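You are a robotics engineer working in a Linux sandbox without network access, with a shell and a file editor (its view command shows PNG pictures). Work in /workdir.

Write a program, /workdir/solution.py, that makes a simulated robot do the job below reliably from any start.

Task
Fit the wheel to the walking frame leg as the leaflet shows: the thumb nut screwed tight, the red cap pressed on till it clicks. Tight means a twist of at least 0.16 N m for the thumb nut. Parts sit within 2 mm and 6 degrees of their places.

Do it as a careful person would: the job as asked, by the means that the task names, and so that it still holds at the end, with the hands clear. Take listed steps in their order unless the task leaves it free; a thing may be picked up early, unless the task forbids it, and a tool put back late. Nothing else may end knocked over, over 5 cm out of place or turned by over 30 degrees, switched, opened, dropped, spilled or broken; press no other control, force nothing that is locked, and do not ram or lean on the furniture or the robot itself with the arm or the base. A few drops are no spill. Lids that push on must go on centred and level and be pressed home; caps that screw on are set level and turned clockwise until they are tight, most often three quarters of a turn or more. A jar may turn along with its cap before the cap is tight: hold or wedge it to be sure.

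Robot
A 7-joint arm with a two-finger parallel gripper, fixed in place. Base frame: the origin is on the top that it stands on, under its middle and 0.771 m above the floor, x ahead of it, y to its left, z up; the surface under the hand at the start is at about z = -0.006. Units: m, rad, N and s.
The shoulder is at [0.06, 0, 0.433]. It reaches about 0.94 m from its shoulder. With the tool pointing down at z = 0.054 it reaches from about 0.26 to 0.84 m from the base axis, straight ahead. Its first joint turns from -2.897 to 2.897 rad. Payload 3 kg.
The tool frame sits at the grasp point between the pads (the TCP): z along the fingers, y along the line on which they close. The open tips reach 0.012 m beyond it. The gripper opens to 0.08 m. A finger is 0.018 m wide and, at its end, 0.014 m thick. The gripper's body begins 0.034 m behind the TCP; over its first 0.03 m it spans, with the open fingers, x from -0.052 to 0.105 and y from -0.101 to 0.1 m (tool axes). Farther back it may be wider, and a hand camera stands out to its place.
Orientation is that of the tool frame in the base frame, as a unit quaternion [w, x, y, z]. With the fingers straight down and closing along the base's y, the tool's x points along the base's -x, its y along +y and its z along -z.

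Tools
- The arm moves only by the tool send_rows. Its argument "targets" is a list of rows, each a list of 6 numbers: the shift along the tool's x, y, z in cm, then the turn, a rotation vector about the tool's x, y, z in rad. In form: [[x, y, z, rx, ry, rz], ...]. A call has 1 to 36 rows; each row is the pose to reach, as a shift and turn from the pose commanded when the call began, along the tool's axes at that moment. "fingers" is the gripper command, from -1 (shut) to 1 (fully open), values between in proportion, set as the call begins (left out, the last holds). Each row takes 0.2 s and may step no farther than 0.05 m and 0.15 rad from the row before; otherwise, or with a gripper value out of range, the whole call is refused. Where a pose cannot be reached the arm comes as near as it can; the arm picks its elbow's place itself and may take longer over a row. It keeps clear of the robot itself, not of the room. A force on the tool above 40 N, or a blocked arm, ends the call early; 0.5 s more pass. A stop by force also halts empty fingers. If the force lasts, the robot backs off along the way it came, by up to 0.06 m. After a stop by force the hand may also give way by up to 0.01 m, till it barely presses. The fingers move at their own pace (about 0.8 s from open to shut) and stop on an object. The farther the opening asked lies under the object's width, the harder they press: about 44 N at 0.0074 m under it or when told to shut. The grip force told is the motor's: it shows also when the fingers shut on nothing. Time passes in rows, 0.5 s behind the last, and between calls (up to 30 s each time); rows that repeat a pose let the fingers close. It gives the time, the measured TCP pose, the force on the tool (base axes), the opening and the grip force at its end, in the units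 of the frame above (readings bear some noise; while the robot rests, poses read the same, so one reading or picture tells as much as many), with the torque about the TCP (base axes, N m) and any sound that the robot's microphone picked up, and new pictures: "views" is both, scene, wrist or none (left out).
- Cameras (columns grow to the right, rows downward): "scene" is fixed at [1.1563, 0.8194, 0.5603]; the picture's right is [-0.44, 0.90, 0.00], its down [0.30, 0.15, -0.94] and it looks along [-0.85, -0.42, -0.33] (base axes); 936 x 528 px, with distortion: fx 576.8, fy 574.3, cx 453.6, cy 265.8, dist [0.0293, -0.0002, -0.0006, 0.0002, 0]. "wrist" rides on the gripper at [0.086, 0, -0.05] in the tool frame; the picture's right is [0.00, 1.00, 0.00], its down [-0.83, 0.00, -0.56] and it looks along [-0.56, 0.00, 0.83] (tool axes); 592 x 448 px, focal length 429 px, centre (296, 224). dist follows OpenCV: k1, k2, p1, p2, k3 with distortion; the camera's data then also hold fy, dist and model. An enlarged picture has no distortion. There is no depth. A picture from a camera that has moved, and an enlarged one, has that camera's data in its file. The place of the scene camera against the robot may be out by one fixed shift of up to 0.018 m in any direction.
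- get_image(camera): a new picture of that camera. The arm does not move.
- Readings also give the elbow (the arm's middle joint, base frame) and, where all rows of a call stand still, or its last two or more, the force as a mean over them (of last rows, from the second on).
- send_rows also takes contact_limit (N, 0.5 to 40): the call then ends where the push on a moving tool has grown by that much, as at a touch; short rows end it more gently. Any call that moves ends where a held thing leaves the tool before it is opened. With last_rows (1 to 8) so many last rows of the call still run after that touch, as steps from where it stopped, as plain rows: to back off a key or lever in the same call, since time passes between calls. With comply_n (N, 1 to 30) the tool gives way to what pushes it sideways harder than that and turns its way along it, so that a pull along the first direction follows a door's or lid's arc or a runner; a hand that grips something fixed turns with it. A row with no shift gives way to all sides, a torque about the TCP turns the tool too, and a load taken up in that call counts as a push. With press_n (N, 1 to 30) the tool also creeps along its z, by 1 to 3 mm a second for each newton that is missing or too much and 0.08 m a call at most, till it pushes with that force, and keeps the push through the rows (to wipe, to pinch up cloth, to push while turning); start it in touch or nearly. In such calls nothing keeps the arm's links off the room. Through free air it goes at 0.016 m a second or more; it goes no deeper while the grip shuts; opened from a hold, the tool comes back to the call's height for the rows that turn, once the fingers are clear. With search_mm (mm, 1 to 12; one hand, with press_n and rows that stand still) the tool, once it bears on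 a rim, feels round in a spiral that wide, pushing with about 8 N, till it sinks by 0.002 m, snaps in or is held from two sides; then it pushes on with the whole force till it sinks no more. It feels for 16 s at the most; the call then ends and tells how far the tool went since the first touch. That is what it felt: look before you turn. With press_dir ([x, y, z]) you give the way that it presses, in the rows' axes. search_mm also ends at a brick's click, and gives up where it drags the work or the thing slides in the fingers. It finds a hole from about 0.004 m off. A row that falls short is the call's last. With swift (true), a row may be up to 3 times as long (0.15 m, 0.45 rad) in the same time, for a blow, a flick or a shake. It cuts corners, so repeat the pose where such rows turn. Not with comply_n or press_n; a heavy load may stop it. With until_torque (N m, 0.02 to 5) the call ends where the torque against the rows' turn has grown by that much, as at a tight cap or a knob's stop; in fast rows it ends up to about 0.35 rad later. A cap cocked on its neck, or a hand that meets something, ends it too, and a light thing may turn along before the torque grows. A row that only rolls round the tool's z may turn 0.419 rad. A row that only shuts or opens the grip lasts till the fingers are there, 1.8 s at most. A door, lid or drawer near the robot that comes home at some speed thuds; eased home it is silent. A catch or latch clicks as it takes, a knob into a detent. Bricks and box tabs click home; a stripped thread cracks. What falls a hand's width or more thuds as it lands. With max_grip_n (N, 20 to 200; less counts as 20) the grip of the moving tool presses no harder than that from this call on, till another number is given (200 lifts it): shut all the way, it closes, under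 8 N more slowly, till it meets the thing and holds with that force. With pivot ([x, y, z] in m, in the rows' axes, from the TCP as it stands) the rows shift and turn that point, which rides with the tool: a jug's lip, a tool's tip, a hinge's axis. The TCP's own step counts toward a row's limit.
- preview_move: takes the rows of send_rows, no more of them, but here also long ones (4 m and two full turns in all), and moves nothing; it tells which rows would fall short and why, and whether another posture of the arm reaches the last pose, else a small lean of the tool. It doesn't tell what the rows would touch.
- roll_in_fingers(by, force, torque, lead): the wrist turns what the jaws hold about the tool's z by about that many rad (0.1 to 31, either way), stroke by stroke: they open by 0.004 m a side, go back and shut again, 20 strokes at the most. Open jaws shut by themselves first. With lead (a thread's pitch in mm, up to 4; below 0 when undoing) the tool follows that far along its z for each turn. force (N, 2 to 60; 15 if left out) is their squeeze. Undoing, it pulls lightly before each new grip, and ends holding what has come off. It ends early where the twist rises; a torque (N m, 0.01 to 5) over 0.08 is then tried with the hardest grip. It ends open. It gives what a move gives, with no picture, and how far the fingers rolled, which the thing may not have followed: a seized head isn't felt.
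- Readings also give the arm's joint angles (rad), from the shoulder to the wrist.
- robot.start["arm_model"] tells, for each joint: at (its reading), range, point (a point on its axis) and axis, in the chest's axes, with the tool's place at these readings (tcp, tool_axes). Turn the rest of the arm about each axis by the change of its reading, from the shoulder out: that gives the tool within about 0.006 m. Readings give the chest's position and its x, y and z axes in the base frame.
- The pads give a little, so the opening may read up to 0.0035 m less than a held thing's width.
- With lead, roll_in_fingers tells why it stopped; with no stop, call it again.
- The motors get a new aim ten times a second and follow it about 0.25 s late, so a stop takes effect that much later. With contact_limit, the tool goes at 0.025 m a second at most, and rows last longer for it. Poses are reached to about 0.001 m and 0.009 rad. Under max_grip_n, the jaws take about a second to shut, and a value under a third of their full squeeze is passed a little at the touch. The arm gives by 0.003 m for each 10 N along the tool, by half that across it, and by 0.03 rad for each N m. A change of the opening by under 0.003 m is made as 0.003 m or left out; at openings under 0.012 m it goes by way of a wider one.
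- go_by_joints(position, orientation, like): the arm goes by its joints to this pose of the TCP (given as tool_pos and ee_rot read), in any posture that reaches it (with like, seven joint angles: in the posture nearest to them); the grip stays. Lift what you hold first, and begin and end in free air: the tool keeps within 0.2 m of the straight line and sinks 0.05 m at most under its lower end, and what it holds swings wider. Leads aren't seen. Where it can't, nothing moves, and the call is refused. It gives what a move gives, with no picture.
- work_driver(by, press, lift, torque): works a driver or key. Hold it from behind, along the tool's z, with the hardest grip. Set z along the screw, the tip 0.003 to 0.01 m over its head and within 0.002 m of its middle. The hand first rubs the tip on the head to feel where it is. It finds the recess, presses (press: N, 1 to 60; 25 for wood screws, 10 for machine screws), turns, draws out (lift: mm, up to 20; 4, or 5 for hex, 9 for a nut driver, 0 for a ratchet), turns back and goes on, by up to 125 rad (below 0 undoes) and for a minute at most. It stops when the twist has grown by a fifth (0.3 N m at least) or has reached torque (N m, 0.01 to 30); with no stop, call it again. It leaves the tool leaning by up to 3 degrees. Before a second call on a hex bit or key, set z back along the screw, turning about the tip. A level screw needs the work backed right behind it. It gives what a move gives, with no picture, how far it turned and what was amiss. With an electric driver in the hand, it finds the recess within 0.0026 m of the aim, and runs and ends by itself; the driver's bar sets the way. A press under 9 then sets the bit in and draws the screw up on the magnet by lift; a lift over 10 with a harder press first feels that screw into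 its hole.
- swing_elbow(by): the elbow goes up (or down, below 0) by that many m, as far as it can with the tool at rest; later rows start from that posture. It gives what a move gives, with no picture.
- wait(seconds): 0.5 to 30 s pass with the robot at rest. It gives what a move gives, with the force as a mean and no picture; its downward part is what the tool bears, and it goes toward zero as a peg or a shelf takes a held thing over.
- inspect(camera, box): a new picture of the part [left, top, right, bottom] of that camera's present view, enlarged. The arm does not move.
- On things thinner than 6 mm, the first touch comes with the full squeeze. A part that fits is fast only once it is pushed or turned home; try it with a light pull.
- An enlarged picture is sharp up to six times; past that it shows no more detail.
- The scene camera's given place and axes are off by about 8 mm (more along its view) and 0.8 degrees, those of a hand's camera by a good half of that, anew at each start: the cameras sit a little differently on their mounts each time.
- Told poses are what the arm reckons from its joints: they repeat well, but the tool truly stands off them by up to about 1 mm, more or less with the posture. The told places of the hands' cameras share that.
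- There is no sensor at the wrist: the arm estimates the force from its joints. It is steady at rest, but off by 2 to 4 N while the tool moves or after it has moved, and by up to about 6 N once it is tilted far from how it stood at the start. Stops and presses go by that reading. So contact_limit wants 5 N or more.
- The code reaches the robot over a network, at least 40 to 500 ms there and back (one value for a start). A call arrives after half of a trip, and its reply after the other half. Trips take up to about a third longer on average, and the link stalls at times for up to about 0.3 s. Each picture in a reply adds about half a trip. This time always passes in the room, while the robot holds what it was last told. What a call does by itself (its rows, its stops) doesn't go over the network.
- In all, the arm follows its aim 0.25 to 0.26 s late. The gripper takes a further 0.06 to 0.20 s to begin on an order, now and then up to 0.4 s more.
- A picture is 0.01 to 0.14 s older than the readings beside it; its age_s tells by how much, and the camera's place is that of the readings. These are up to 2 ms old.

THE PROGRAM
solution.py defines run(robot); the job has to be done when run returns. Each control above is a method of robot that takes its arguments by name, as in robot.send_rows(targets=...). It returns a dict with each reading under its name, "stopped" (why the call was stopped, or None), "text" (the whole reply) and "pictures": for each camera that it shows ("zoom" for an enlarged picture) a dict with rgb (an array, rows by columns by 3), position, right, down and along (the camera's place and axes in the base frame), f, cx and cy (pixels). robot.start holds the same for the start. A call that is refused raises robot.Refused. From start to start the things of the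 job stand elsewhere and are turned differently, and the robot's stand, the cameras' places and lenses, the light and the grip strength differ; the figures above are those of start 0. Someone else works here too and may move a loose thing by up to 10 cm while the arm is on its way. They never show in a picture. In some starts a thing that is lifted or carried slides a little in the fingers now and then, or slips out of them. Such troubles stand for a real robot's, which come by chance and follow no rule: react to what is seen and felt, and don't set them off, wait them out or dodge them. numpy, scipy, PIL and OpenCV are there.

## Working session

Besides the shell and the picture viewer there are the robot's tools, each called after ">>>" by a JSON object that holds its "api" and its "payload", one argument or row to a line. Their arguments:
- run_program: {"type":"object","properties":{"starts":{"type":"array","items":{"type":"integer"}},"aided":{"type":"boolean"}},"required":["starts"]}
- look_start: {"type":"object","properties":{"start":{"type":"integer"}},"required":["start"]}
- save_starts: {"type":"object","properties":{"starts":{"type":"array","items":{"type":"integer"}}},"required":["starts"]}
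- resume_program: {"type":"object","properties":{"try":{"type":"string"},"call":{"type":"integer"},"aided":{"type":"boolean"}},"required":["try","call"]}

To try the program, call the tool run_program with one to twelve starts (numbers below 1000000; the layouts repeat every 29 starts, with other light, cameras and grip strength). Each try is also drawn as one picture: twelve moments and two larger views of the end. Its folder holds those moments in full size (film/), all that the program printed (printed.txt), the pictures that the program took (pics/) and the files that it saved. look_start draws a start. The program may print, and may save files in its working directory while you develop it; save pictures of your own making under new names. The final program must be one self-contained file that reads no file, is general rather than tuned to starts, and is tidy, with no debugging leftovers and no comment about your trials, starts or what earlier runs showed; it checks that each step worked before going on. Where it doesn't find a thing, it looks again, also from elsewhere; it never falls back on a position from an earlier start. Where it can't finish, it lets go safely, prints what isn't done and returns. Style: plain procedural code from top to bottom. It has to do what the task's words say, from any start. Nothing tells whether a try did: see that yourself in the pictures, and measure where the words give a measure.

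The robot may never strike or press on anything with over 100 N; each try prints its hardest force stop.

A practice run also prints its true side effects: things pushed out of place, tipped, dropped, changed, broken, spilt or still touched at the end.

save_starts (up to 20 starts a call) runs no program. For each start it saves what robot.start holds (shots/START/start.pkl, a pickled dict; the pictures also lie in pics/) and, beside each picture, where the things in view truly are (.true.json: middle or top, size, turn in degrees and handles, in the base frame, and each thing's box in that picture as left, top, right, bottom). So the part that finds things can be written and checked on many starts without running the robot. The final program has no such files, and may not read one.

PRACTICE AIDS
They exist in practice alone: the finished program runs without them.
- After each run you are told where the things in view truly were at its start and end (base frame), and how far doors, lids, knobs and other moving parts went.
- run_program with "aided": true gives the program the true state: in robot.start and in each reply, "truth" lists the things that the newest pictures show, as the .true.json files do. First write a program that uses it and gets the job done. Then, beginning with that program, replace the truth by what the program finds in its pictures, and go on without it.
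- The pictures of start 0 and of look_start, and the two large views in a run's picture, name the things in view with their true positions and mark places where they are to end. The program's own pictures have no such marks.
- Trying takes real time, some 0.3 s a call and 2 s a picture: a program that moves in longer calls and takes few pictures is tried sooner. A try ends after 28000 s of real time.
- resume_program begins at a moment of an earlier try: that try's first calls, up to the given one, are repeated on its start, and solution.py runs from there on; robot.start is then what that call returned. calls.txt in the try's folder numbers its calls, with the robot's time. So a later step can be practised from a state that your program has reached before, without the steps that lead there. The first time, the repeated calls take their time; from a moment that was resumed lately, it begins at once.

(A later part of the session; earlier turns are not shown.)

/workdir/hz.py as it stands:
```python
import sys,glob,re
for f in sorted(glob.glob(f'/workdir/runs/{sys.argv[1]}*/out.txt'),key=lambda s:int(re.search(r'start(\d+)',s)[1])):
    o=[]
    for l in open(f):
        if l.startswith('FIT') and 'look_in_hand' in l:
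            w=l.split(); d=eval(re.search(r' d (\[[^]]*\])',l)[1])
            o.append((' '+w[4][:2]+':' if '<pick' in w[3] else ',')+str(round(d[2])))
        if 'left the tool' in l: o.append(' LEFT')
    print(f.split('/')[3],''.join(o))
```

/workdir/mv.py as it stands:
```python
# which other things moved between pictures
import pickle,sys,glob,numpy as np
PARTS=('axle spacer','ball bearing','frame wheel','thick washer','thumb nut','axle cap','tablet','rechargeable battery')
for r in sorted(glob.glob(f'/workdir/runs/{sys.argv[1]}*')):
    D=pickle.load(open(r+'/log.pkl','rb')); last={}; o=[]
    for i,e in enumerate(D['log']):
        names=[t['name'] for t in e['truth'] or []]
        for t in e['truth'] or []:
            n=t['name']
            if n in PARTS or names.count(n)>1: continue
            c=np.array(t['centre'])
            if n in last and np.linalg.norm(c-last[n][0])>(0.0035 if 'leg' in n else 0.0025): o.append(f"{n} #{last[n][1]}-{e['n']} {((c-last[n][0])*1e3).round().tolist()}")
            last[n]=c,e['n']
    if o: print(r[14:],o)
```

>>> {"api": "run_program", "payload": {
  "starts": [35,37,38,39,40,41,42,44],
  "aided": true
}}

```text
start 35: the program ran to its end; ended at 587 s after 330 calls; force stops 0; side effects: none; picture: runs/020_start35/film.png
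truly, at the start (base frame, m): walking frame leg middle [0.29, 0.121, 0.051], turned 13.0 degrees; axle spacer middle [0.384, 0.054, 0.003], turned -106.0 degrees; ball bearing middle [0.291, -0.035, -0.002], turned -9.0 degrees; frame wheel middle [0.712, 0.14, 0.014], turned -22.0 degrees; ball bearing middle [0.34, -0.015, 0.0], turned -57.0 degrees; thick washer middle [0.53, 0.076, 0.007], turned 13.0 degrees; thumb nut middle [0.567, 0.251, 0.005], turned -1.0 degrees; axle cap middle [0.583, 0.185, 0.005], turned 112.0 degrees
truly, at the end (base frame, m): walking frame leg middle [0.287, 0.12, 0.051], turned 13.0 degrees; ball bearing middle [0.413, 0.15, 0.071], turned 10.0 degrees; frame wheel middle [0.413, 0.15, 0.056], turned -20.0 degrees; thumb nut middle [0.413, 0.149, 0.087], turned -37.0 degrees; axle cap middle [0.413, 0.149, 0.103], turned 112.0 degrees; crusher lever middle [0.397, 0.341, 0.138], turned to 80.0 degrees (shut 0.0, open 80.0); wheel jig middle [0.423, 0.119, 0.007], turned 13.0 degrees; tablet crusher middle [0.469, 0.358, 0.027], turned 103.0 degrees; hearing aid dish middle [0.268, 0.382, 0.001], turned 13.0 degrees; left hearing aid middle [0.246, 0.376, 0.003], turned 13.0 degrees; tablet middle [0.658, 0.321, 0.0], turned 103.0 degrees; tablet middle [0.648, 0.359, 0.0], turned 103.0 degrees; comb middle [0.128, 0.276, -0.004], turned 11.0 degrees; sunday lid middle [0.587, 0.446, 0.017], turned to -0.0 degrees (shut 0.0, open 115.0); rechargeable battery middle [0.354, 0.495, 0.019], turned 103.0 degrees; rechargeable battery middle [0.383, 0.502, 0.019], turned 103.0 degrees
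truly, parts that move: crusher lever turns from 0 (shut) to 80 (open) degrees: 80 at the start, 80 to 80 on the way, 80 at the end; top hearing drawer slides from 0 (shut) to 380 (open) mm: 0 at the start, 0 to 0 on the way, 0 at the end; top tablet drawer slides from 0 (shut) to 380 (open) mm: 0 at the start, 0 to 0 on the way, 0 at the end; sunday lid turns from 0 (shut) to 115 (open) degrees: -0 at the start, -0 to -0 on the way, -0 at the end
Done: the wheel is fitted, the nut is tight and the cap has clicked on.

start 37: the program ran to its end; ended at 615 s after 328 calls; force stops 0; side effects: none; picture: runs/020_start37/film.png
truly, at the start (base frame, m): walking frame leg middle [0.071, -0.32, 0.047], turned -86.0 degrees; axle spacer middle [-0.008, -0.406, 0.001], turned 41.0 degrees; ball bearing middle [-0.061, -0.334, -0.001], turned 80.0 degrees; frame wheel middle [0.031, -0.671, 0.012], turned 26.0 degrees; ball bearing middle [-0.08, -0.28, -0.005], turned -35.0 degrees; thick washer middle [-0.011, -0.545, 0.004], turned -86.0 degrees; thumb nut middle [0.109, -0.532, 0.003], turned 91.0 degrees; axle cap middle [0.129, -0.605, 0.002], turned -17.0 degrees; wheel jig middle [0.047, -0.449, 0.004], turned -86.0 degrees
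truly, at the end (base frame, m): walking frame leg middle [0.071, -0.32, 0.047], turned -86.0 degrees; frame wheel middle [0.079, -0.446, 0.052], turned 26.0 degrees; thumb nut middle [0.079, -0.446, 0.083], turned -122.0 degrees; axle cap middle [0.079, -0.446, 0.099], turned -17.0 degrees; crusher lever middle [0.27, -0.46, 0.135], turned to 80.0 degrees (shut 0.0, open 80.0); wheel jig middle [0.047, -0.449, 0.004], turned -86.0 degrees; tablet crusher middle [0.275, -0.533, 0.024], turned 4.0 degrees; right hearing aid middle [0.334, -0.362, 0.0], turned -86.0 degrees; hearing aid dish middle [0.332, -0.339, -0.002], turned -86.0 degrees; left hearing aid middle [0.331, -0.316, 0.0], turned -86.0 degrees; tablet middle [0.208, -0.713, -0.002], turned 4.0 degrees; tablet middle [0.247, -0.71, -0.002], turned 4.0 degrees; comb middle [0.251, -0.184, -0.006], turned -88.0 degrees; sunday lid middle [0.343, -0.665, 0.015], turned to -0.0 degrees (shut 0.0, open 115.0); tablet middle [0.211, -0.758, -0.002], turned 4.0 degrees; rechargeable battery middle [0.429, -0.442, 0.016], turned 4.0 degrees
truly, parts that move: crusher lever turns from 0 (shut) to 80 (open) degrees: 80 at the start, 80 to 80 on the way, 80 at the end; top hearing drawer slides from 0 (shut) to 380 (open) mm: 64.3 at the start, 64.3 to 64.3 on the way, 64.3 at the end; top tablet drawer slides from 0 (shut) to 380 (open) mm: 0 at the start, 0 to 0 on the way, 0 at the end; sunday lid turns from 0 (shut) to 115 (open) degrees: -0 at the start, -0 to -0 on the way, -0 at the end
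Done: the wheel is fitted, the nut is tight and the cap has clicked on.

start 38: the program ran to its end; ended at 711 s after 361 calls; force stops 0; side effects: none; picture: runs/020_start38/film.png
truly, at the start (base frame, m): walking frame leg middle [0.061, 0.393, 0.052], turned 75.0 degrees; axle spacer middle [0.21, 0.491, 0.004], turned 3.0 degrees; ball bearing middle [0.145, 0.339, 0.002], turned 75.0 degrees; frame wheel middle [0.208, 0.755, 0.015], turned -90.0 degrees; ball bearing middle [0.193, 0.323, 0.0], turned 4.0 degrees; thick washer middle [0.215, 0.586, 0.008], turned 75.0 degrees; thumb nut middle [0.131, 0.644, 0.006], turned 155.0 degrees; axle cap middle [0.114, 0.561, 0.005], turned -55.0 degrees; wheel jig middle [0.126, 0.511, 0.008], turned 75.0 degrees; crusher lever middle [-0.082, 0.593, 0.138], turned to 80.0 degrees (shut 0.0, open 80.0)
truly, at the end (base frame, m): walking frame leg middle [0.06, 0.391, 0.052], turned 75.0 degrees; frame wheel middle [0.094, 0.517, 0.057], turned -87.0 degrees; ball bearing middle [0.094, 0.517, 0.072], turned -1.0 degrees; thumb nut middle [0.094, 0.517, 0.088], turned -54.0 degrees; axle cap middle [0.094, 0.517, 0.104], turned -74.0 degrees; crusher lever middle [-0.082, 0.593, 0.138], turned to 80.0 degrees (shut 0.0, open 80.0); wheel jig middle [0.126, 0.511, 0.008], turned 75.0 degrees; tablet crusher middle [-0.063, 0.664, 0.027], turned 165.0 degrees; right hearing aid middle [-0.173, 0.521, 0.003], turned 75.0 degrees; hearing aid dish middle [-0.179, 0.498, 0.001], turned 75.0 degrees; left hearing aid middle [-0.185, 0.476, 0.003], turned 75.0 degrees; tablet middle [0.059, 0.813, 0.001], turned 165.0 degrees; tablet middle [0.02, 0.823, 0.001], turned 165.0 degrees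; comb middle [-0.152, 0.326, -0.003], turned 73.0 degrees; sunday lid middle [-0.085, 0.81, 0.018], turned to -0.0 degrees (shut 0.0, open 115.0); rechargeable battery middle [-0.238, 0.627, 0.019], turned 165.0 degrees
truly, parts that move: crusher lever turns from 0 (shut) to 80 (open) degrees: 80 at the start, 80 to 80 on the way, 80 at the end; sunday lid turns from 0 (shut) to 115 (open) degrees: -0 at the start, -0 to -0 on the way, -0 at the end; top hearing drawer slides from 0 (shut) to 380 (open) mm: 52.5 at the start, 52.5 to 52.5 on the way, 52.5 at the end; top tablet drawer slides from 0 (shut) to 380 (open) mm: 0 at the start, 0 to 0 on the way, 0 at the end
Done: the wheel is fitted, the nut is tight and the cap has clicked on.

start 39: the program ran to its end; ended at 787 s after 395 calls; force stops 0; side effects: none; picture: runs/020_start39/film.png
truly, at the start (base frame, m): walking frame leg middle [0.186, 0.325, 0.051], turned 48.0 degrees; axle spacer middle [0.345, 0.296, 0.003], turned -24.0 degrees; ball bearing middle [0.249, 0.247, 0.002], turned 64.0 degrees; frame wheel middle [0.451, 0.576, 0.015], turned -73.0 degrees; ball bearing middle [0.308, 0.239, -0.002], turned 45.0 degrees; thick washer middle [0.404, 0.424, 0.008], turned 48.0 degrees; thumb nut middle [0.348, 0.411, 0.006], turned -28.0 degrees; axle cap middle [0.309, 0.48, 0.005], turned -24.0 degrees; wheel jig middle [0.295, 0.398, 0.008], turned 48.0 degrees; crusher lever middle [0.146, 0.566, 0.139], turned to 80.0 degrees (shut 0.0, open 80.0)
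truly, at the end (base frame, m): walking frame leg middle [0.183, 0.322, 0.051], turned 48.0 degrees; frame wheel middle [0.268, 0.416, 0.056], turned -72.0 degrees; ball bearing middle [0.268, 0.417, 0.07], turned 44.0 degrees; thumb nut middle [0.268, 0.416, 0.086], turned -36.0 degrees; axle cap middle [0.268, 0.416, 0.102], turned -47.0 degrees; crusher lever middle [0.146, 0.566, 0.139], turned to 80.0 degrees (shut 0.0, open 80.0); wheel jig middle [0.295, 0.398, 0.008], turned 48.0 degrees; tablet crusher middle [0.195, 0.62, 0.028], turned 138.0 degrees; right hearing aid middle [0.032, 0.543, 0.004], turned 48.0 degrees; hearing aid dish middle [0.017, 0.525, 0.002], turned 48.0 degrees; left hearing aid middle [0.002, 0.508, 0.004], turned 48.0 degrees; comb middle [-0.037, 0.359, -0.003], turned 46.0 degrees; tablet middle [0.371, 0.698, 0.001], turned 138.0 degrees; tablet middle [0.342, 0.725, 0.001], turned 138.0 degrees; rechargeable battery middle [0.023, 0.667, 0.02], turned 138.0 degrees; sunday lid middle [0.242, 0.761, 0.018], turned to -0.0 degrees (shut 0.0, open 115.0)
truly, parts that move: crusher lever turns from 0 (shut) to 80 (open) degrees: 80 at the start, 80 to 80 on the way, 80 at the end; sunday lid turns from 0 (shut) to 115 (open) degrees: -0 at the start, -0 to -0 on the way, -0 at the end; top hearing drawer slides from 0 (shut) to 380 (open) mm: 0 at the start, 0 to 0 on the way, 0 at the end; top tablet drawer slides from 0 (shut) to 380 (open) mm: 0 at the start, 0 to 0 on the way, 0 at the end
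Done: the wheel is fitted, the nut is tight and the cap has clicked on.

start 40: the program ran to its end; ended at 675 s after 347 calls; force stops 0; side effects: none; picture: runs/020_start40/film.png
truly, at the start (base frame, m): walking frame leg middle [0.098, -0.375, 0.047], turned -82.0 degrees; axle spacer middle [0.147, -0.414, 0.0], turned -2.0 degrees; ball bearing middle [-0.037, -0.397, -0.002], turned 109.0 degrees; frame wheel middle [0.125, -0.817, 0.01], turned -37.0 degrees; ball bearing middle [-0.049, -0.335, -0.003], turned -109.0 degrees; thick washer middle [0.032, -0.606, 0.004], turned -82.0 degrees; thumb nut middle [0.022, -0.659, 0.002], turned -64.0 degrees; axle cap middle [0.118, -0.636, 0.002], turned -118.0 degrees; crusher lever middle [0.307, -0.5, 0.135], turned to 80.0 degrees (shut 0.0, open 80.0); wheel jig middle [0.083, -0.505, 0.004], turned -82.0 degrees; right hearing aid middle [0.363, -0.398, 0.0], turned -82.0 degrees; left hearing aid middle [0.357, -0.352, 0.0], turned -82.0 degrees; tablet crusher middle [0.317, -0.573, 0.024], turned 8.0 degrees; hearing aid dish middle [0.36, -0.375, -0.002], turned -82.0 degrees; comb middle [0.268, -0.226, -0.007], turned -84.0 degrees; toothbrush middle [0.345, -0.204, -0.001], turned -78.0 degrees
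truly, at the end (base frame, m): walking frame leg middle [0.097, -0.372, 0.047], turned -82.0 degrees; frame wheel middle [0.116, -0.497, 0.052], turned 39.0 degrees; ball bearing middle [0.116, -0.498, 0.067], turned -97.0 degrees; thumb nut middle [0.116, -0.497, 0.083], turned 142.0 degrees; axle cap middle [0.116, -0.497, 0.098], turned -119.0 degrees; crusher lever middle [0.307, -0.5, 0.135], turned to 80.0 degrees (shut 0.0, open 80.0); wheel jig middle [0.084, -0.505, 0.004], turned -82.0 degrees; tablet crusher middle [0.317, -0.573, 0.024], turned 8.0 degrees; hearing aid dish middle [0.36, -0.375, -0.002], turned -82.0 degrees; tablet middle [0.263, -0.757, -0.002], turned 8.0 degrees; tablet middle [0.303, -0.752, -0.002], turned 8.0 degrees; comb middle [0.268, -0.226, -0.007], turned -84.0 degrees; sunday lid middle [0.395, -0.699, 0.014], turned to -0.0 degrees (shut 0.0, open 115.0); tablet middle [0.269, -0.802, -0.002], turned 8.0 degrees; rechargeable battery middle [0.464, -0.471, 0.016], turned 8.0 degrees; rechargeable battery middle [0.469, -0.501, 0.016], turned 8.0 degrees
truly, parts that move: crusher lever turns from 0 (shut) to 80 (open) degrees: 80 at the start, 80 to 80 on the way, 80 at the end; sunday lid turns from 0 (shut) to 115 (open) degrees: -0 at the start, -0 to -0 on the way, -0 at the end; top hearing drawer slides from 0 (shut) to 380 (open) mm: 0 at the start, 0 to 0 on the way, 0 at the end; top tablet drawer slides from 0 (shut) to 380 (open) mm: 0 at the start, 0 to 0 on the way, 0 at the end
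Done: the wheel is fitted, the nut is tight and the cap has clicked on.

start 41: the program ran to its end; ended at 674 s after 381 calls; force stops 0; side effects: none; picture: runs/020_start41/film.png
truly, at the start (base frame, m): walking frame leg middle [0.15, 0.343, 0.05], turned 54.0 degrees; axle spacer middle [0.111, 0.475, -0.004], turned 53.0 degrees; ball bearing middle [0.237, 0.238, -0.002], turned -63.0 degrees; frame wheel middle [0.4, 0.602, 0.012], turned -114.0 degrees; ball bearing middle [0.17, 0.204, -0.002], turned 54.0 degrees; thick washer middle [0.37, 0.47, 0.004], turned 54.0 degrees; thumb nut middle [0.328, 0.493, 0.002], turned -49.0 degrees; axle cap middle [0.233, 0.554, 0.002], turned -113.0 degrees; wheel jig middle [0.257, 0.431, 0.004], turned 54.0 degrees; crusher lever middle [0.093, 0.584, 0.134], turned to 80.0 degrees (shut 0.0, open 80.0); tablet crusher middle [0.136, 0.643, 0.023], turned 144.0 degrees; tablet middle [0.304, 0.737, -0.003], turned 144.0 degrees; right hearing aid middle [-0.018, 0.55, -0.001], turned 54.0 degrees; hearing aid dish middle [-0.032, 0.531, -0.003], turned 54.0 degrees; left hearing aid middle [-0.045, 0.512, -0.001], turned 54.0 degrees
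truly, at the end (base frame, m): walking frame leg middle [0.149, 0.342, 0.05], turned 54.0 degrees; frame wheel middle [0.229, 0.45, 0.055], turned -115.0 degrees; ball bearing middle [0.228, 0.45, 0.071], turned 60.0 degrees; thumb nut middle [0.229, 0.45, 0.087], turned -171.0 degrees; axle cap middle [0.229, 0.45, 0.104], turned -116.0 degrees; crusher lever middle [0.093, 0.584, 0.134], turned to 80.0 degrees (shut 0.0, open 80.0); wheel jig middle [0.257, 0.431, 0.004], turned 54.0 degrees; tablet crusher middle [0.136, 0.643, 0.023], turned 144.0 degrees; right hearing aid middle [-0.018, 0.55, -0.001], turned 54.0 degrees; hearing aid dish middle [-0.032, 0.531, -0.003], turned 54.0 degrees; left hearing aid middle [-0.045, 0.512, -0.001], turned 54.0 degrees; tablet middle [0.304, 0.737, -0.003], turned 144.0 degrees; comb middle [-0.07, 0.36, -0.007], turned 52.0 degrees; tablet middle [0.272, 0.761, -0.003], turned 144.0 degrees; sunday lid middle [0.169, 0.787, 0.014], turned to -0.0 degrees (shut 0.0, open 115.0); rechargeable battery middle [-0.04, 0.672, 0.015], turned 144.0 degrees
truly, parts that move: crusher lever turns from 0 (shut) to 80 (open) degrees: 80 at the start, 80 to 80 on the way, 80 at the end; top hearing drawer slides from 0 (shut) to 380 (open) mm: 54.3 at the start, 54.3 to 54.3 on the way, 54.3 at the end; sunday lid turns from 0 (shut) to 115 (open) degrees: -0 at the start, -0 to -0 on the way, -0 at the end
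Done: the wheel is fitted, the nut is tight and the cap has clicked on.

start 42: the program ran to its end; ended at 555 s after 332 calls; force stops 0; side effects: none; picture: runs/020_start42/film.png
truly, at the start (base frame, m): walking frame leg middle [0.317, 0.045, 0.048], turned -2.0 degrees; axle spacer middle [0.462, -0.041, 0.001], turned 59.0 degrees; ball bearing middle [0.288, -0.097, -0.003], turned -27.0 degrees; frame wheel middle [0.732, -0.004, 0.012], turned -116.0 degrees; ball bearing middle [0.242, -0.077, -0.001], turned 93.0 degrees; thick washer middle [0.534, -0.061, 0.005], turned -2.0 degrees; thumb nut middle [0.593, -0.094, 0.003], turned 72.0 degrees; axle cap middle [0.552, -0.024, 0.002], turned -141.0 degrees; crusher lever middle [0.478, 0.228, 0.136], turned to 80.0 degrees (shut 0.0, open 80.0); wheel jig middle [0.443, 0.007, 0.005], turned -2.0 degrees; tablet crusher middle [0.552, 0.225, 0.025], turned 88.0 degrees; tablet middle [0.724, 0.138, -0.002], turned 88.0 degrees; tablet middle [0.725, 0.178, -0.002], turned 88.0 degrees; tablet middle [0.768, 0.137, -0.002], turned 88.0 degrees; tablet counting tray middle [0.769, 0.157, -0.003], turned -2.0 degrees; tablet middle [0.77, 0.177, -0.002], turned 88.0 degrees
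truly, at the end (base frame, m): walking frame leg middle [0.312, 0.045, 0.048], turned -2.0 degrees; frame wheel middle [0.439, 0.04, 0.053], turned -116.0 degrees; thumb nut middle [0.44, 0.04, 0.083], turned -108.0 degrees; axle cap middle [0.44, 0.04, 0.099], turned -141.0 degrees; crusher lever middle [0.478, 0.228, 0.136], turned to 80.0 degrees (shut 0.0, open 80.0); wheel jig middle [0.443, 0.007, 0.005], turned -2.0 degrees; tablet crusher middle [0.552, 0.225, 0.025], turned 88.0 degrees; right hearing aid middle [0.388, 0.302, 0.001], turned -2.0 degrees; hearing aid dish middle [0.365, 0.302, -0.001], turned -2.0 degrees; left hearing aid middle [0.342, 0.303, 0.001], turned -2.0 degrees; tablet middle [0.724, 0.138, -0.002], turned 88.0 degrees; comb middle [0.202, 0.239, -0.006], turned -4.0 degrees; tablet middle [0.725, 0.178, -0.002], turned 88.0 degrees; sunday lid middle [0.69, 0.278, 0.015], turned to -0.0 degrees (shut 0.0, open 115.0); rechargeable battery middle [0.478, 0.388, 0.017], turned 88.0 degrees; tablet middle [0.768, 0.137, -0.002], turned 88.0 degrees
truly, parts that move: crusher lever turns from 0 (shut) to 80 (open) degrees: 80 at the start, 80 to 80 on the way, 80 at the end; sunday lid turns from 0 (shut) to 115 (open) degrees: -0 at the start, -0 to -0 on the way, -0 at the end
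Done: the wheel is fitted, the nut is tight and the cap has clicked on.

start 44: the program ran to its end; ended at 749 s after 387 calls; force stops 0; side effects: none; picture: runs/020_start44/film.png
truly, at the start (base frame, m): walking frame leg middle [0.183, 0.309, 0.055], turned 45.0 degrees; axle spacer middle [0.144, 0.419, 0.001], turned -64.0 degrees; ball bearing middle [0.295, 0.193, -0.001], turned -33.0 degrees; frame wheel middle [0.49, 0.588, 0.017], turned 43.0 degrees; ball bearing middle [0.182, 0.167, 0.003], turned 45.0 degrees; thick washer middle [0.421, 0.402, 0.009], turned 45.0 degrees; thumb nut middle [0.354, 0.448, 0.007], turned -44.0 degrees; axle cap middle [0.459, 0.464, 0.006], turned -99.0 degrees; crusher lever middle [0.164, 0.556, 0.139], turned to 80.0 degrees (shut 0.0, open 80.0); left hearing aid middle [0.016, 0.506, 0.004], turned 45.0 degrees; right hearing aid middle [0.048, 0.539, 0.004], turned 45.0 degrees; hearing aid dish middle [0.032, 0.522, 0.002], turned 45.0 degrees; comb middle [-0.031, 0.359, -0.003], turned 43.0 degrees; toothbrush middle [-0.095, 0.407, 0.003], turned 49.0 degrees; rechargeable battery middle [0.045, 0.663, 0.02], turned 135.0 degrees; hearing aid dryer start button middle [-0.028, 0.684, 0.053], slid to -0.0 (shut 0.0, open 0.003)
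truly, at the end (base frame, m): walking frame leg middle [0.183, 0.308, 0.055], turned 45.0 degrees; frame wheel middle [0.279, 0.404, 0.06], turned 43.0 degrees; thumb nut middle [0.278, 0.404, 0.092], turned -99.0 degrees; axle cap middle [0.278, 0.404, 0.109], turned -99.0 degrees; crusher lever middle [0.164, 0.556, 0.139], turned to 80.0 degrees (shut 0.0, open 80.0); wheel jig middle [0.303, 0.381, 0.009], turned 45.0 degrees; tablet crusher middle [0.215, 0.608, 0.028], turned 135.0 degrees; right hearing aid middle [0.048, 0.539, 0.004], turned 45.0 degrees; hearing aid dish middle [0.032, 0.522, 0.002], turned 45.0 degrees; left hearing aid middle [0.016, 0.506, 0.004], turned 45.0 degrees; tablet middle [0.395, 0.676, 0.002], turned 135.0 degrees; tablet middle [0.367, 0.704, 0.002], turned 135.0 degrees; comb middle [-0.031, 0.359, -0.003], turned 43.0 degrees; sunday lid middle [0.269, 0.746, 0.018], turned to -0.0 degrees (shut 0.0, open 115.0); tablet middle [0.427, 0.708, 0.002], turned 135.0 degrees; rechargeable battery middle [0.045, 0.663, 0.02], turned 135.0 degrees
truly, parts that move: crusher lever turns from 0 (shut) to 80 (open) degrees: 80 at the start, 80 to 80 on the way, 80 at the end; hearing aid dryer start button slides from 0 (shut) to 3 (open) mm: -0 at the start, -0 to -0 on the way, -0 at the end; top hearing drawer slides from 0 (shut) to 380 (open) mm: 65 at the start, 65 to 65 on the way, 65 at the end; top tablet drawer slides from 0 (shut) to 380 (open) mm: 0 at the start, 0 to 0 on the way, 0 at the end; sunday lid turns from 0 (shut) to 115 (open) degrees: -0 at the start, -0 to -0 on the way, -0 at the end
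Done: the wheel is fitted, the nut is tight and the cap has clicked on.
```

```bash
cd /workdir && cp -r src /tmp/src_020; python3 sm.py 020 | cut -c1-330; python3 hz.py 020; python3 mv.py 020
```

```text
35: see_a | spa#54 h0.5 | bea#78 h23.7 press h0.7 | whe#139 h0.6 | bea#182 #191pick=F h8.4 press h0.8 | was#236 h0.2 | nut#260 h10.9 screw h0.8 | cap#298 #316 SNAP h1.3
37: see_a | spa#53 h0.7 | bea#77 h24.1 press h0.1 | whe#130 h0.0 | bea#168 #176pick=F h6.9 press h0.3 | was#228 h0.1 | nut#249 put_d h8.3 screw h0.6 | cap#300 #320 SNAP h0.5
38: see_a | spa#51 h0.6 | bea#79 h34.7 press h0.2 | whe#136 #157pick=F #173pick=F put_d h0.0 | bea#220 h18.0 press h0.1 | was#273 h0.3 | nut#294 h8.4 screw h-0.1 | cap#331 #353 SNAP h0.4
39: see_a | spa#54 h0.7 | bea#78 h22.7 press h0.2 | whe#132 put_d #178 LEFT lost #183pick=F h-0.2 | bea#206 h7.0 press h-0.2 | was#256 h-0.3 | nut#277 h7.0 screw #319screw_down=F h0.2 screw h0.3 | cap#341 put_d #387 SNAP h0.3
40: see_a | spa#52 h0.9 | bea#75 h23.9 press h0.0 | whe#134 low(48 look_in_h wheel 0.52) peck peck peck h-0.2 | bea#204 h7.2 press h-0.4 | was#258 h-0.5 | nut#277 h8.9 screw h-0.1 | cap#319 #339 SNAP h0.2
41: see_a | spa#52 h-1.3 | bea#77 h32.8 press h0.1 | whe#135 low(44 fit_lying@reac cap 0.37) lost #159pick=F put_d h-0.3 | bea#197 #204 OOR #205pick=F put_d h10.9 press h-0.1 | was#277 h0.2 | nut#299 put_d h7.9 screw h0.2 | cap#350 #373 SNAP h0.5
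42: see_a | spa#53 h-0.3 | bea#80 h25.2 press h-0.4 | whe#137 h-0.5 | bea#175 put_d h6.6 press h-0.3 | was#250 h-0.4 | nut#273 h7.7 screw h0.1 | cap#309 #324 SNAP h-0.0
44: see_a | spa#55 h-0.6 | bea#80 h26.1 press h0.1 | whe#134 h0.0 | bea#172 #177 OOR #178 OOR #179pick=F put_d #207 LEFT lost #211pick=F #222 LEFT lost #229pick=F h8.1 press h0.3 | was#280 h0.1 | nut#302 put_d h9.4 screw h0.0 | cap#357 #379 SNAP h0.4
020_start35  sp:0,0 be:0,0 wh:0,-4,0 be:0,-2 wa:0,0 nu:1,0 ca:0,0
020_start37  sp:1,0 be:0,0 wh:1,0 be:0,0 wa:1,0 nu:0,1 nu:0,0 ca:0,0
020_start38  sp:0,0 be:0,1 ca:2,-2 wh:1,-3,0 be:0,0 wa:0,0 nu:0,0 ca:0,0
020_start39  sp:0,0 be:0,0 nu:0,0 LEFT wh:1,0 be:0,1 wa:0,0 nu:0,0 ca:1,0 ca:0,0
020_start40  sp:0,0 be:0,0 wh:1 wh:2,0,0 be:0,0 wa:0,0 nu:-1,0 ca:1,-1
020_start41  sp:1,0 be:0,0 ca:2,0 wh:0,0 be:0,0 be:0,0 wa:0,0 nu:0,-1 nu:1,-1 ca:0,0,0
020_start42  sp:0,0 be:0,0 wh:1,-3,0 be:0,-1 be:0,0 wa:0,0 nu:0,0 ca:0,0
020_start44  sp:0,0 be:-1,0 wh:0,0 be:0,0 LEFT LEFT be:0,0 wa:0,0 nu:1,-1 nu:0,0 ca:0,-1
```

View /workdir/runs/020_start44/film.png

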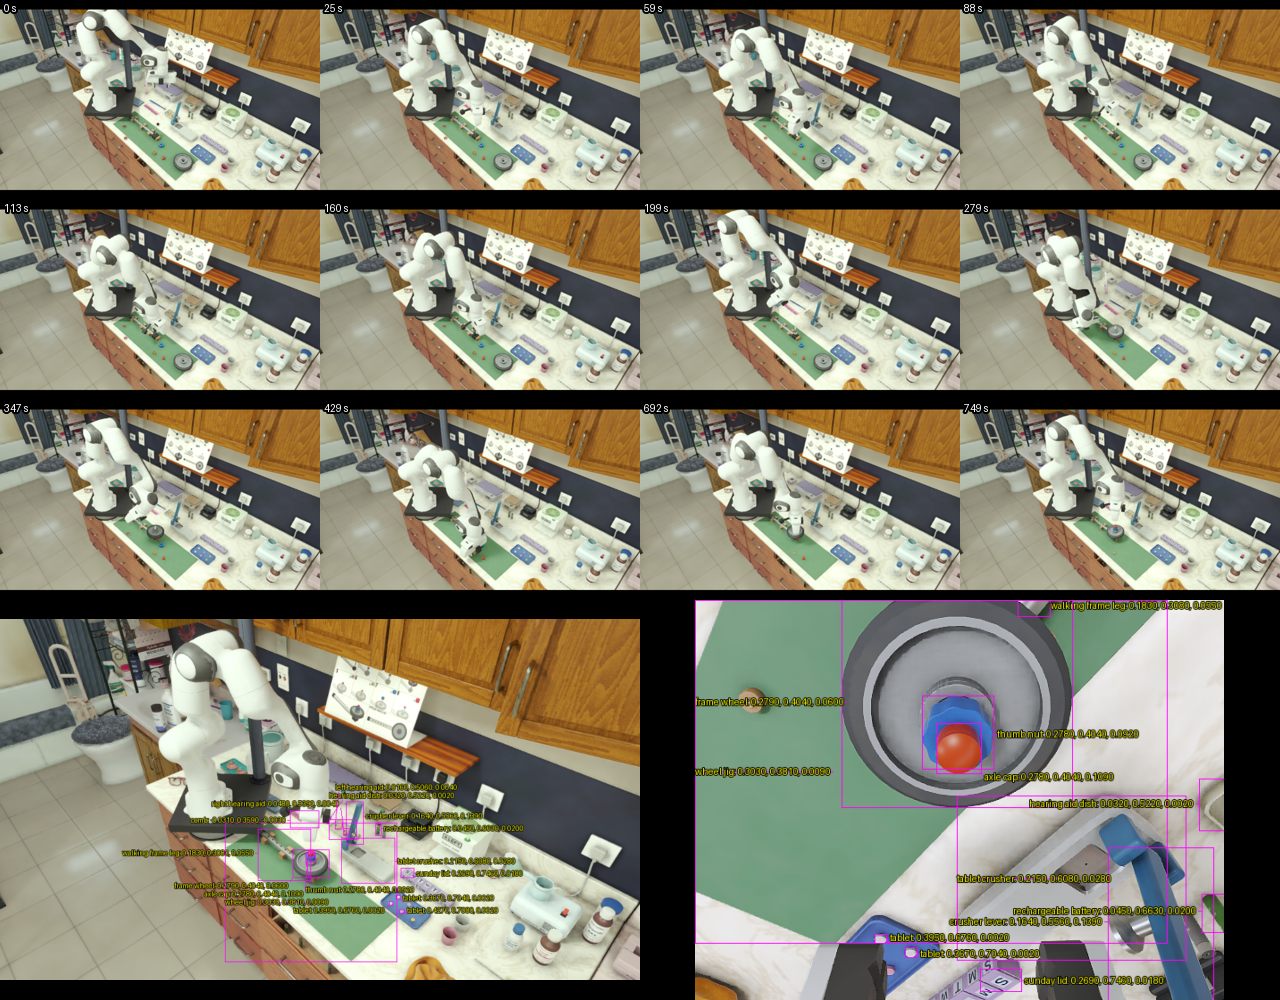

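```bash
cd /workdir && cat sh.sh; ./sh.sh 020_start35 -c 182 200 | cut -c1-260; echo; ./sh.sh 020_start37 -c 170 178 | cut -c1-260; echo;  ./sh.sh 020_start38 -c 150 176 | cut -c1-260
```

```text
#!/bin/bash
# ./sh.sh RUN [from-pattern] : trace without calls ;  ./sh.sh RUN -c FROM TO : calls
f=runs/$1/out.txt
if [ "$2" = "-c" ]; then awk -v a=$3 -v b=$4 '/^  #/{n=substr($1,2)+0} n>=a&&n<=b' $f | sed -E 's/real=[0-9]* //; s/send_r //; s/; the commanded pose.*//; s/: the force on the tool changed by as much as was asked/ TOUCH/; s/contact_limit/lim/' | if [ -n "$5" ]; then cat; else sed -E 's/q \[[^]]*\] //'; fi | cut -c1-250
else awk -v p="$2" 'p==""||$0~p{on=1} /^  #/{n=$1} on&&!/^  #/{print n, $0}' $f | grep -vE '^[^ ]* (>> (look_in_hand|height_on_axle|reach_for|hover|slide_on|put_on|drive_home)|<< (look_in_hand = True|press_home|fit_part))' | sed -E 's/ cpu [0-9.]*//; s/<(drive_home|fit_part|put_on_axle|measure_kit)//g' | cut -c1-200; fi
  #182 picture 52 close_picture<height_on_axle<drive_home<fit_part
FIT pic 52 height_on_axle<drive_home<fit_part wheel sup 0.89 p [0.415  0.1509 0.0549] tilt 0.5 d [0.1, 0.6, -23.9] err [0.0, -0.1, -1.1] truetilt 1 cpu 0.2
<< height_on_axle = 0.0006034
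<< drive_home = True
<< fit_part = None
>> fit_part bearing -33.6 7
>> pick <bearing [ 0.2912 -0.035  -0.0023]> .
>> reach_for <bearing [ 0.2912 -0.035  -0.0023]> .
  #183 set_jaws<reach_for<pick<fit_part t=221.0 [0.4186, 0.1565, 0.1674] F [-0.1, 0.8, 0.1] Mz -0.02 w 0.0336 {'fingers': -0.164} 
  #184 go_by_ sweep<travel<reach_for<pick t=222.6 [0.4163, 0.0529, 0.1617] F [1.0, -0.3, 0.6] Mz -0.01 w 0.0336 {} 
  #185 move<sweep<travel<reach_for t=224.0 [0.4147, -0.0601, 0.1614] F [-0.2, -0.5, 1.2] Mz 0.01 w 0.0336 {} 
  #186 move<travel<reach_for<pick t=225.8 [0.2953, -0.0389, 0.0527] F [-0.2, 1.2, 1.2] Mz -0.08 w 0.0336 {} 
  #187 picture 53 close_picture<reach_for<pick<fit_part
FIT pic 53 fit_lying<reach_for<pick bearing sup 0.80 p [ 0.2913 -0.0354 -0.0028] tilt 0.1 d [0.2, -0.5, -0.6] err [0.3, -0.4, -0.8] truetilt 0 cpu 0.2
  #188 move<settle<reach_for<pick t=227.3 [0.2962, -0.0403, 0.0518] F [-0.1, 0.9, 1.1] Mz -0.09 w 0.0336 {} 
<< reach_for = <bearing [ 0.2913 -0.0354 -0.0028]> <plan cost 0.70 p [ 0.2911 -0.0352  0.0074] yaw 135 lean 9>
  #189 move<feel<ease<pick t=229.9 [0.2924, -0.0358, 0.0124] F [0.0, 0.2, 1.4] Mz 0.08 w 0.0336 {'lim': 7} 
  #190 move<ease<pick<fit_part t=231.4 [0.2915, -0.0356, 0.0103] F [0.2, 1.0, 1.3] Mz 0.03 w 0.0336 {'lim': 7} stopped in row 5 TOUCH
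  #191 move<pick<fit_part t=232.4 [0.2951, -0.0396, 0.0519] F [0.0, 0.8, 1.1] Mz -0.1 w 0.0336 {} 
<< pick = False
>> pick <bearing [ 0.2913 -0.0354 -0.0028]> .
>> reach_for <bearing [ 0.2913 -0.0354 -0.0028]> .
  #192 move<travel<reach_for<pick t=234.2 [0.2929, -0.0416, 0.0522] F [0.3, 0.2, 0.8] Mz -0.05 w 0.0336 {} 
  #193 picture 54 close_picture<reach_for<pick<fit_part
FIT pic 54 fit_lying<reach_for<pick bearing sup 0.84 p [ 0.2913 -0.0353 -0.0029] tilt 0.3 d [-0.1, 0.2, -0.0] err [0.3, -0.3, -0.9] truetilt 0 cpu 0.2
<< reach_for = <bearing [ 0.2913 -0.0353 -0.0029]> <plan cost 0.77 p [ 0.2912 -0.035   0.0074] yaw 101 lean 9>
  #194 move<feel<ease<pick t=237.4 [0.292, -0.0364, 0.012] F [-0.2, 0.4, 1.1] Mz 0.02 w 0.0336 {'lim': 7} 
  #195 move<ease<pick<fit_part t=239.0 [0.2909, -0.0348, 0.0078] F [-0.3, 0.4, 2.0] Mz -0.03 w 0.0336 {'lim': 7} 
  #196 set_jaws<pick<fit_part t=240.2 [0.2909, -0.0349, 0.0078] F [-0.5, 0.4, 2.3] Mz -0.03 w 0.0229 {'fingers': -1.0} 
  #197 move<pick<fit_part t=241.4 [0.291, -0.0349, 0.0132] F [0.1, -0.5, 1.5] Mz -0.07 w 0.0229 {} 
  #198 move<pick<fit_part t=242.7 [0.2924, -0.0414, 0.0561] F [-0.4, -0.3, 0.1] Mz -0.07 w 0.0229 {} 
>> look_in_hand
  #199 picture 55 close_picture<look_in_hand<pick<fit_part
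FIT pic 55 look_in_hand<pick<fit_part bearing sup 0.88 p [ 0.2927 -0.0421  0.0455] tilt 0.5 d [-0.1, -0.3, 0.0] err [-0.3, -0.1, -0.5] truetilt 0 cpu 0.1
<< look_in_hand = True
   held [-2.2902  0.1246 10.4205] axis [ 0.1565  0.001  -0.9877]
<< pick = True
>> put_on_axle bearing -33.6 7
>> hover .
  #200 move<travel<look_at_axle<hover t=244.8 [0.4156, -0.0625, 0.1611] F [-1.0, 0.7, 1.9] Mz -0.02 w 0.0226 {} 

  #170 go_by_ sweep<travel<reach_for<pick t=240.3 [-0.0295, -0.3482, 0.1605] F [0.8, -1.0, 1.6] Mz -0.13 w 0.0326 {} 
  #171 move<sweep<travel<reach_for t=241.7 [-0.1006, -0.3223, 0.1603] F [1.8, -0.5, 0.5] Mz 0.13 w 0.0326 {} 
  #172 move<travel<reach_for<pick t=243.6 [-0.0797, -0.2798, 0.0488] F [0.8, -0.5, 0.7] Mz -0.04 w 0.0326 {} 
  #173 picture 52 close_picture<reach_for<pick<fit_part
FIT pic 52 fit_lying<reach_for<pick bearing sup 0.84 p [-0.0797 -0.2805 -0.0048] tilt 0.1 d [-0.1, -0.3, -0.2] err [0.3, -0.5, 0.2] truetilt 0 cpu 0.2
<< reach_for = <bearing [-0.0797 -0.2805 -0.0048]> <plan cost 0.13 p [-0.0797 -0.2805  0.0043] yaw 15 lean 0>
  #174 move<feel<ease<pick t=247.1 [-0.0796, -0.2804, 0.0094] F [1.0, 0.0, 1.2] Mz 0.06 w 0.0326 {'lim': 7} 
  #175 move<ease<pick<fit_part t=249.1 [-0.0795, -0.2811, 0.0074] F [0.2, 0.3, 1.3] Mz 0.02 w 0.0326 {'lim': 7} stopped in row 6 TOUCH
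  #176 move<pick<fit_part t=250.4 [-0.0793, -0.2793, 0.0495] F [1.1, -0.2, 0.1] Mz -0.13 w 0.0326 {} 
<< pick = False
>> pick <bearing [-0.0797 -0.2805 -0.0048]> .
>> reach_for <bearing [-0.0797 -0.2805 -0.0048]> .
  #177 move<travel<reach_for<pick t=252.3 [-0.1009, -0.3228, 0.1599] F [1.0, -0.4, -0.5] Mz -0.04 w 0.0326 {} 
  #178 move<sweep<travel<reach_for t=253.7 [-0.0296, -0.3487, 0.1605] F [0.3, 0.3, 0.9] Mz -0.11 w 0.0326 {} 

  #150 set_jaws<reach_for<pick<clear_way_for_wheel t=208.1 [0.1801, 0.7059, 0.2706] F [1.1, -0.2, 0.6] Mz 0.06 w 0.0277 {'fingers': -0.295} 
  #151 go_by_ sweep<travel<reach_for<pick t=213.3 [0.1191, 0.5809, 0.1627] F [1.7, -1.7, -0.5] Mz 0.13 w 0.0277 {} 
  #152 move<travel<reach_for<pick t=214.9 [0.1181, 0.5817, 0.056] F [3.0, -1.0, 0.9] Mz 0.04 w 0.0277 {} 
  #153 picture 44 close_picture<reach_for<pick<clear_way_for_wheel
FIT pic 44 fit_lying<reach_for<pick cap sup 0.73 p [0.114  0.5605 0.0048] tilt 0.8 d [0.3, -1.0, 0.4] err [-0.0, -0.5, -0.2] truetilt 0 cpu 0.2
  #154 move<settle<reach_for<pick t=216.7 [0.1193, 0.5795, 0.0558] F [1.8, -0.8, 0.4] Mz -0.1 w 0.0277 {} 
<< reach_for = <cap [0.114  0.5605 0.0048]> <plan cost 1.39 p [0.1142 0.5612 0.0159] yaw 75 lean -26>
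  #155 move<feel<ease<pick t=219.5 [0.1151, 0.5635, 0.0208] F [1.2, 0.2, 2.5] Mz -0.05 w 0.0277 {'lim': 7} 
  #156 move<ease<pick<clear_way_for_wheel t=221.5 [0.1145, 0.5636, 0.0172] F [1.8, 4.1, 2.6] Mz 0.16 w 0.0277 {'lim': 7} 
  #157 move<pick<clear_way_for_wheel<fit_part t=222.7 [0.1183, 0.577, 0.0547] F [2.4, -1.6, -0.2] Mz 0.0 w 0.0277 {} 
<< pick = False
>> pick <cap [0.114  0.5605 0.0048]> .
>> reach_for <cap [0.114  0.5605 0.0048]> .
  #158 move<travel<reach_for<pick t=232.6 [0.1182, 0.5769, 0.163] F [1.2, -2.2, 1.3] Mz -0.28 w 0.0277 {} 
  #159 go_by_ sweep<travel<reach_for<pick t=238.2 [0.1368, 0.5878, 0.1626] F [2.9, -0.3, 0.0] Mz -0.17 w 0.0277 {} 
  #160 move<travel<reach_for<pick t=239.8 [0.138, 0.5876, 0.0489] F [1.7, 0.9, -0.3] Mz -0.18 w 0.0277 {} 
  #161 picture 45 close_picture<reach_for<pick<clear_way_for_wheel
FIT pic 45 fit_lying<reach_for<pick cap sup 0.90 p [0.1132 0.5611 0.0049] tilt 4.7 d [-0.8, 0.7, 0.1] err [-0.8, 0.1, -0.1] truetilt 0 cpu 0.2
  #162 move<travel<reach_for<pick t=245.7 [0.1382, 0.5878, 0.1616] F [3.2, -2.1, -1.4] Mz -0.1 w 0.0277 {} 
  #163 go_by_ sweep<travel<reach_for<pick t=251.3 [0.1234, 0.5779, 0.1627] F [3.2, -1.1, 1.0] Mz -0.17 w 0.0277 {} 
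  #164 move<travel<reach_for<pick t=252.9 [0.1233, 0.5778, 0.0557] F [2.2, -2.0, 0.6] Mz -0.13 w 0.0277 {} 
  #165 picture 46 close_picture<reach_for<pick<clear_way_for_wheel
FIT pic 46 fit_lying<reach_for<pick cap sup 0.80 p [0.1142 0.5607 0.0051] tilt 0.7 d [1.0, -0.4, 0.2] err [0.2, -0.3, 0.1] truetilt 0 cpu 0.2
  #166 move<travel<reach_for<pick t=258.4 [0.124, 0.5773, 0.1631] F [2.1, -1.4, -1.3] Mz -0.06 w 0.0277 {} 
  #167 go_by_ sweep<travel<reach_for<pick t=264.1 [0.1379, 0.5877, 0.1624] F [1.4, -0.1, 1.6] Mz -0.03 w 0.0277 {} 
  #168 move<travel<reach_for<pick t=265.6 [0.1382, 0.5873, 0.0487] F [0.7, -1.6, 2.3] Mz 0.0 w 0.0277 {} 
  #169 picture 47 close_picture<reach_for<pick<clear_way_for_wheel
FIT pic 47 fit_lying<reach_for<pick cap sup 0.91 p [0.1137 0.5614 0.0051] tilt 5.0 d [-0.5, 0.7, -0.0] err [-0.3, 0.4, 0.1] truetilt 0 cpu 0.2
  #170 move<settle<reach_for<pick t=267.4 [0.1361, 0.5887, 0.0487] F [2.3, -2.7, -0.4] Mz -0.2 w 0.0277 {} 
<< reach_for = <cap [0.1137 0.5614 0.0051]> <plan cost 2.08 p [0.1168 0.5649 0.016 ] yaw -131 lean 44>
  #171 move<feel<ease<pick t=270.2 [0.1213, 0.5683, 0.0199] F [3.5, 2.1, -0.4] Mz 0.06 w 0.0277 {'lim': 7} 
  #172 move<ease<pick<clear_way_for_wheel t=272.0 [0.1206, 0.5665, 0.0191] F [4.3, -3.0, 0.8] Mz -0.11 w 0.0281 {'lim': 7} stopped in row 5 TOUCH
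  #173 move<pick<clear_way_for_wheel<fit_part t=273.2 [0.1362, 0.5887, 0.049] F [2.2, -1.4, -1.1] Mz -0.05 w 0.0277 {} 
<< pick = False
>> pick <cap [0.1137 0.5614 0.0051]> .
>> reach_for <cap [0.1137 0.5614 0.0051]> .
  #174 move<travel<reach_for<pick t=283.9 [0.1358, 0.5903, 0.163] F [0.9, -1.7, -1.0] Mz -0.29 w 0.0277 {} 
  #175 go_by_ sweep<travel<reach_for<pick t=289.4 [0.1259, 0.5765, 0.1628] F [0.6, -0.8, 0.4] Mz -0.06 w 0.0277 {} 
  #176 move<travel<reach_for<pick t=291.0 [0.1259, 0.5773, 0.0563] F [2.1, 0.1, 0.1] Mz -0.24 w 0.0277 {} 
```

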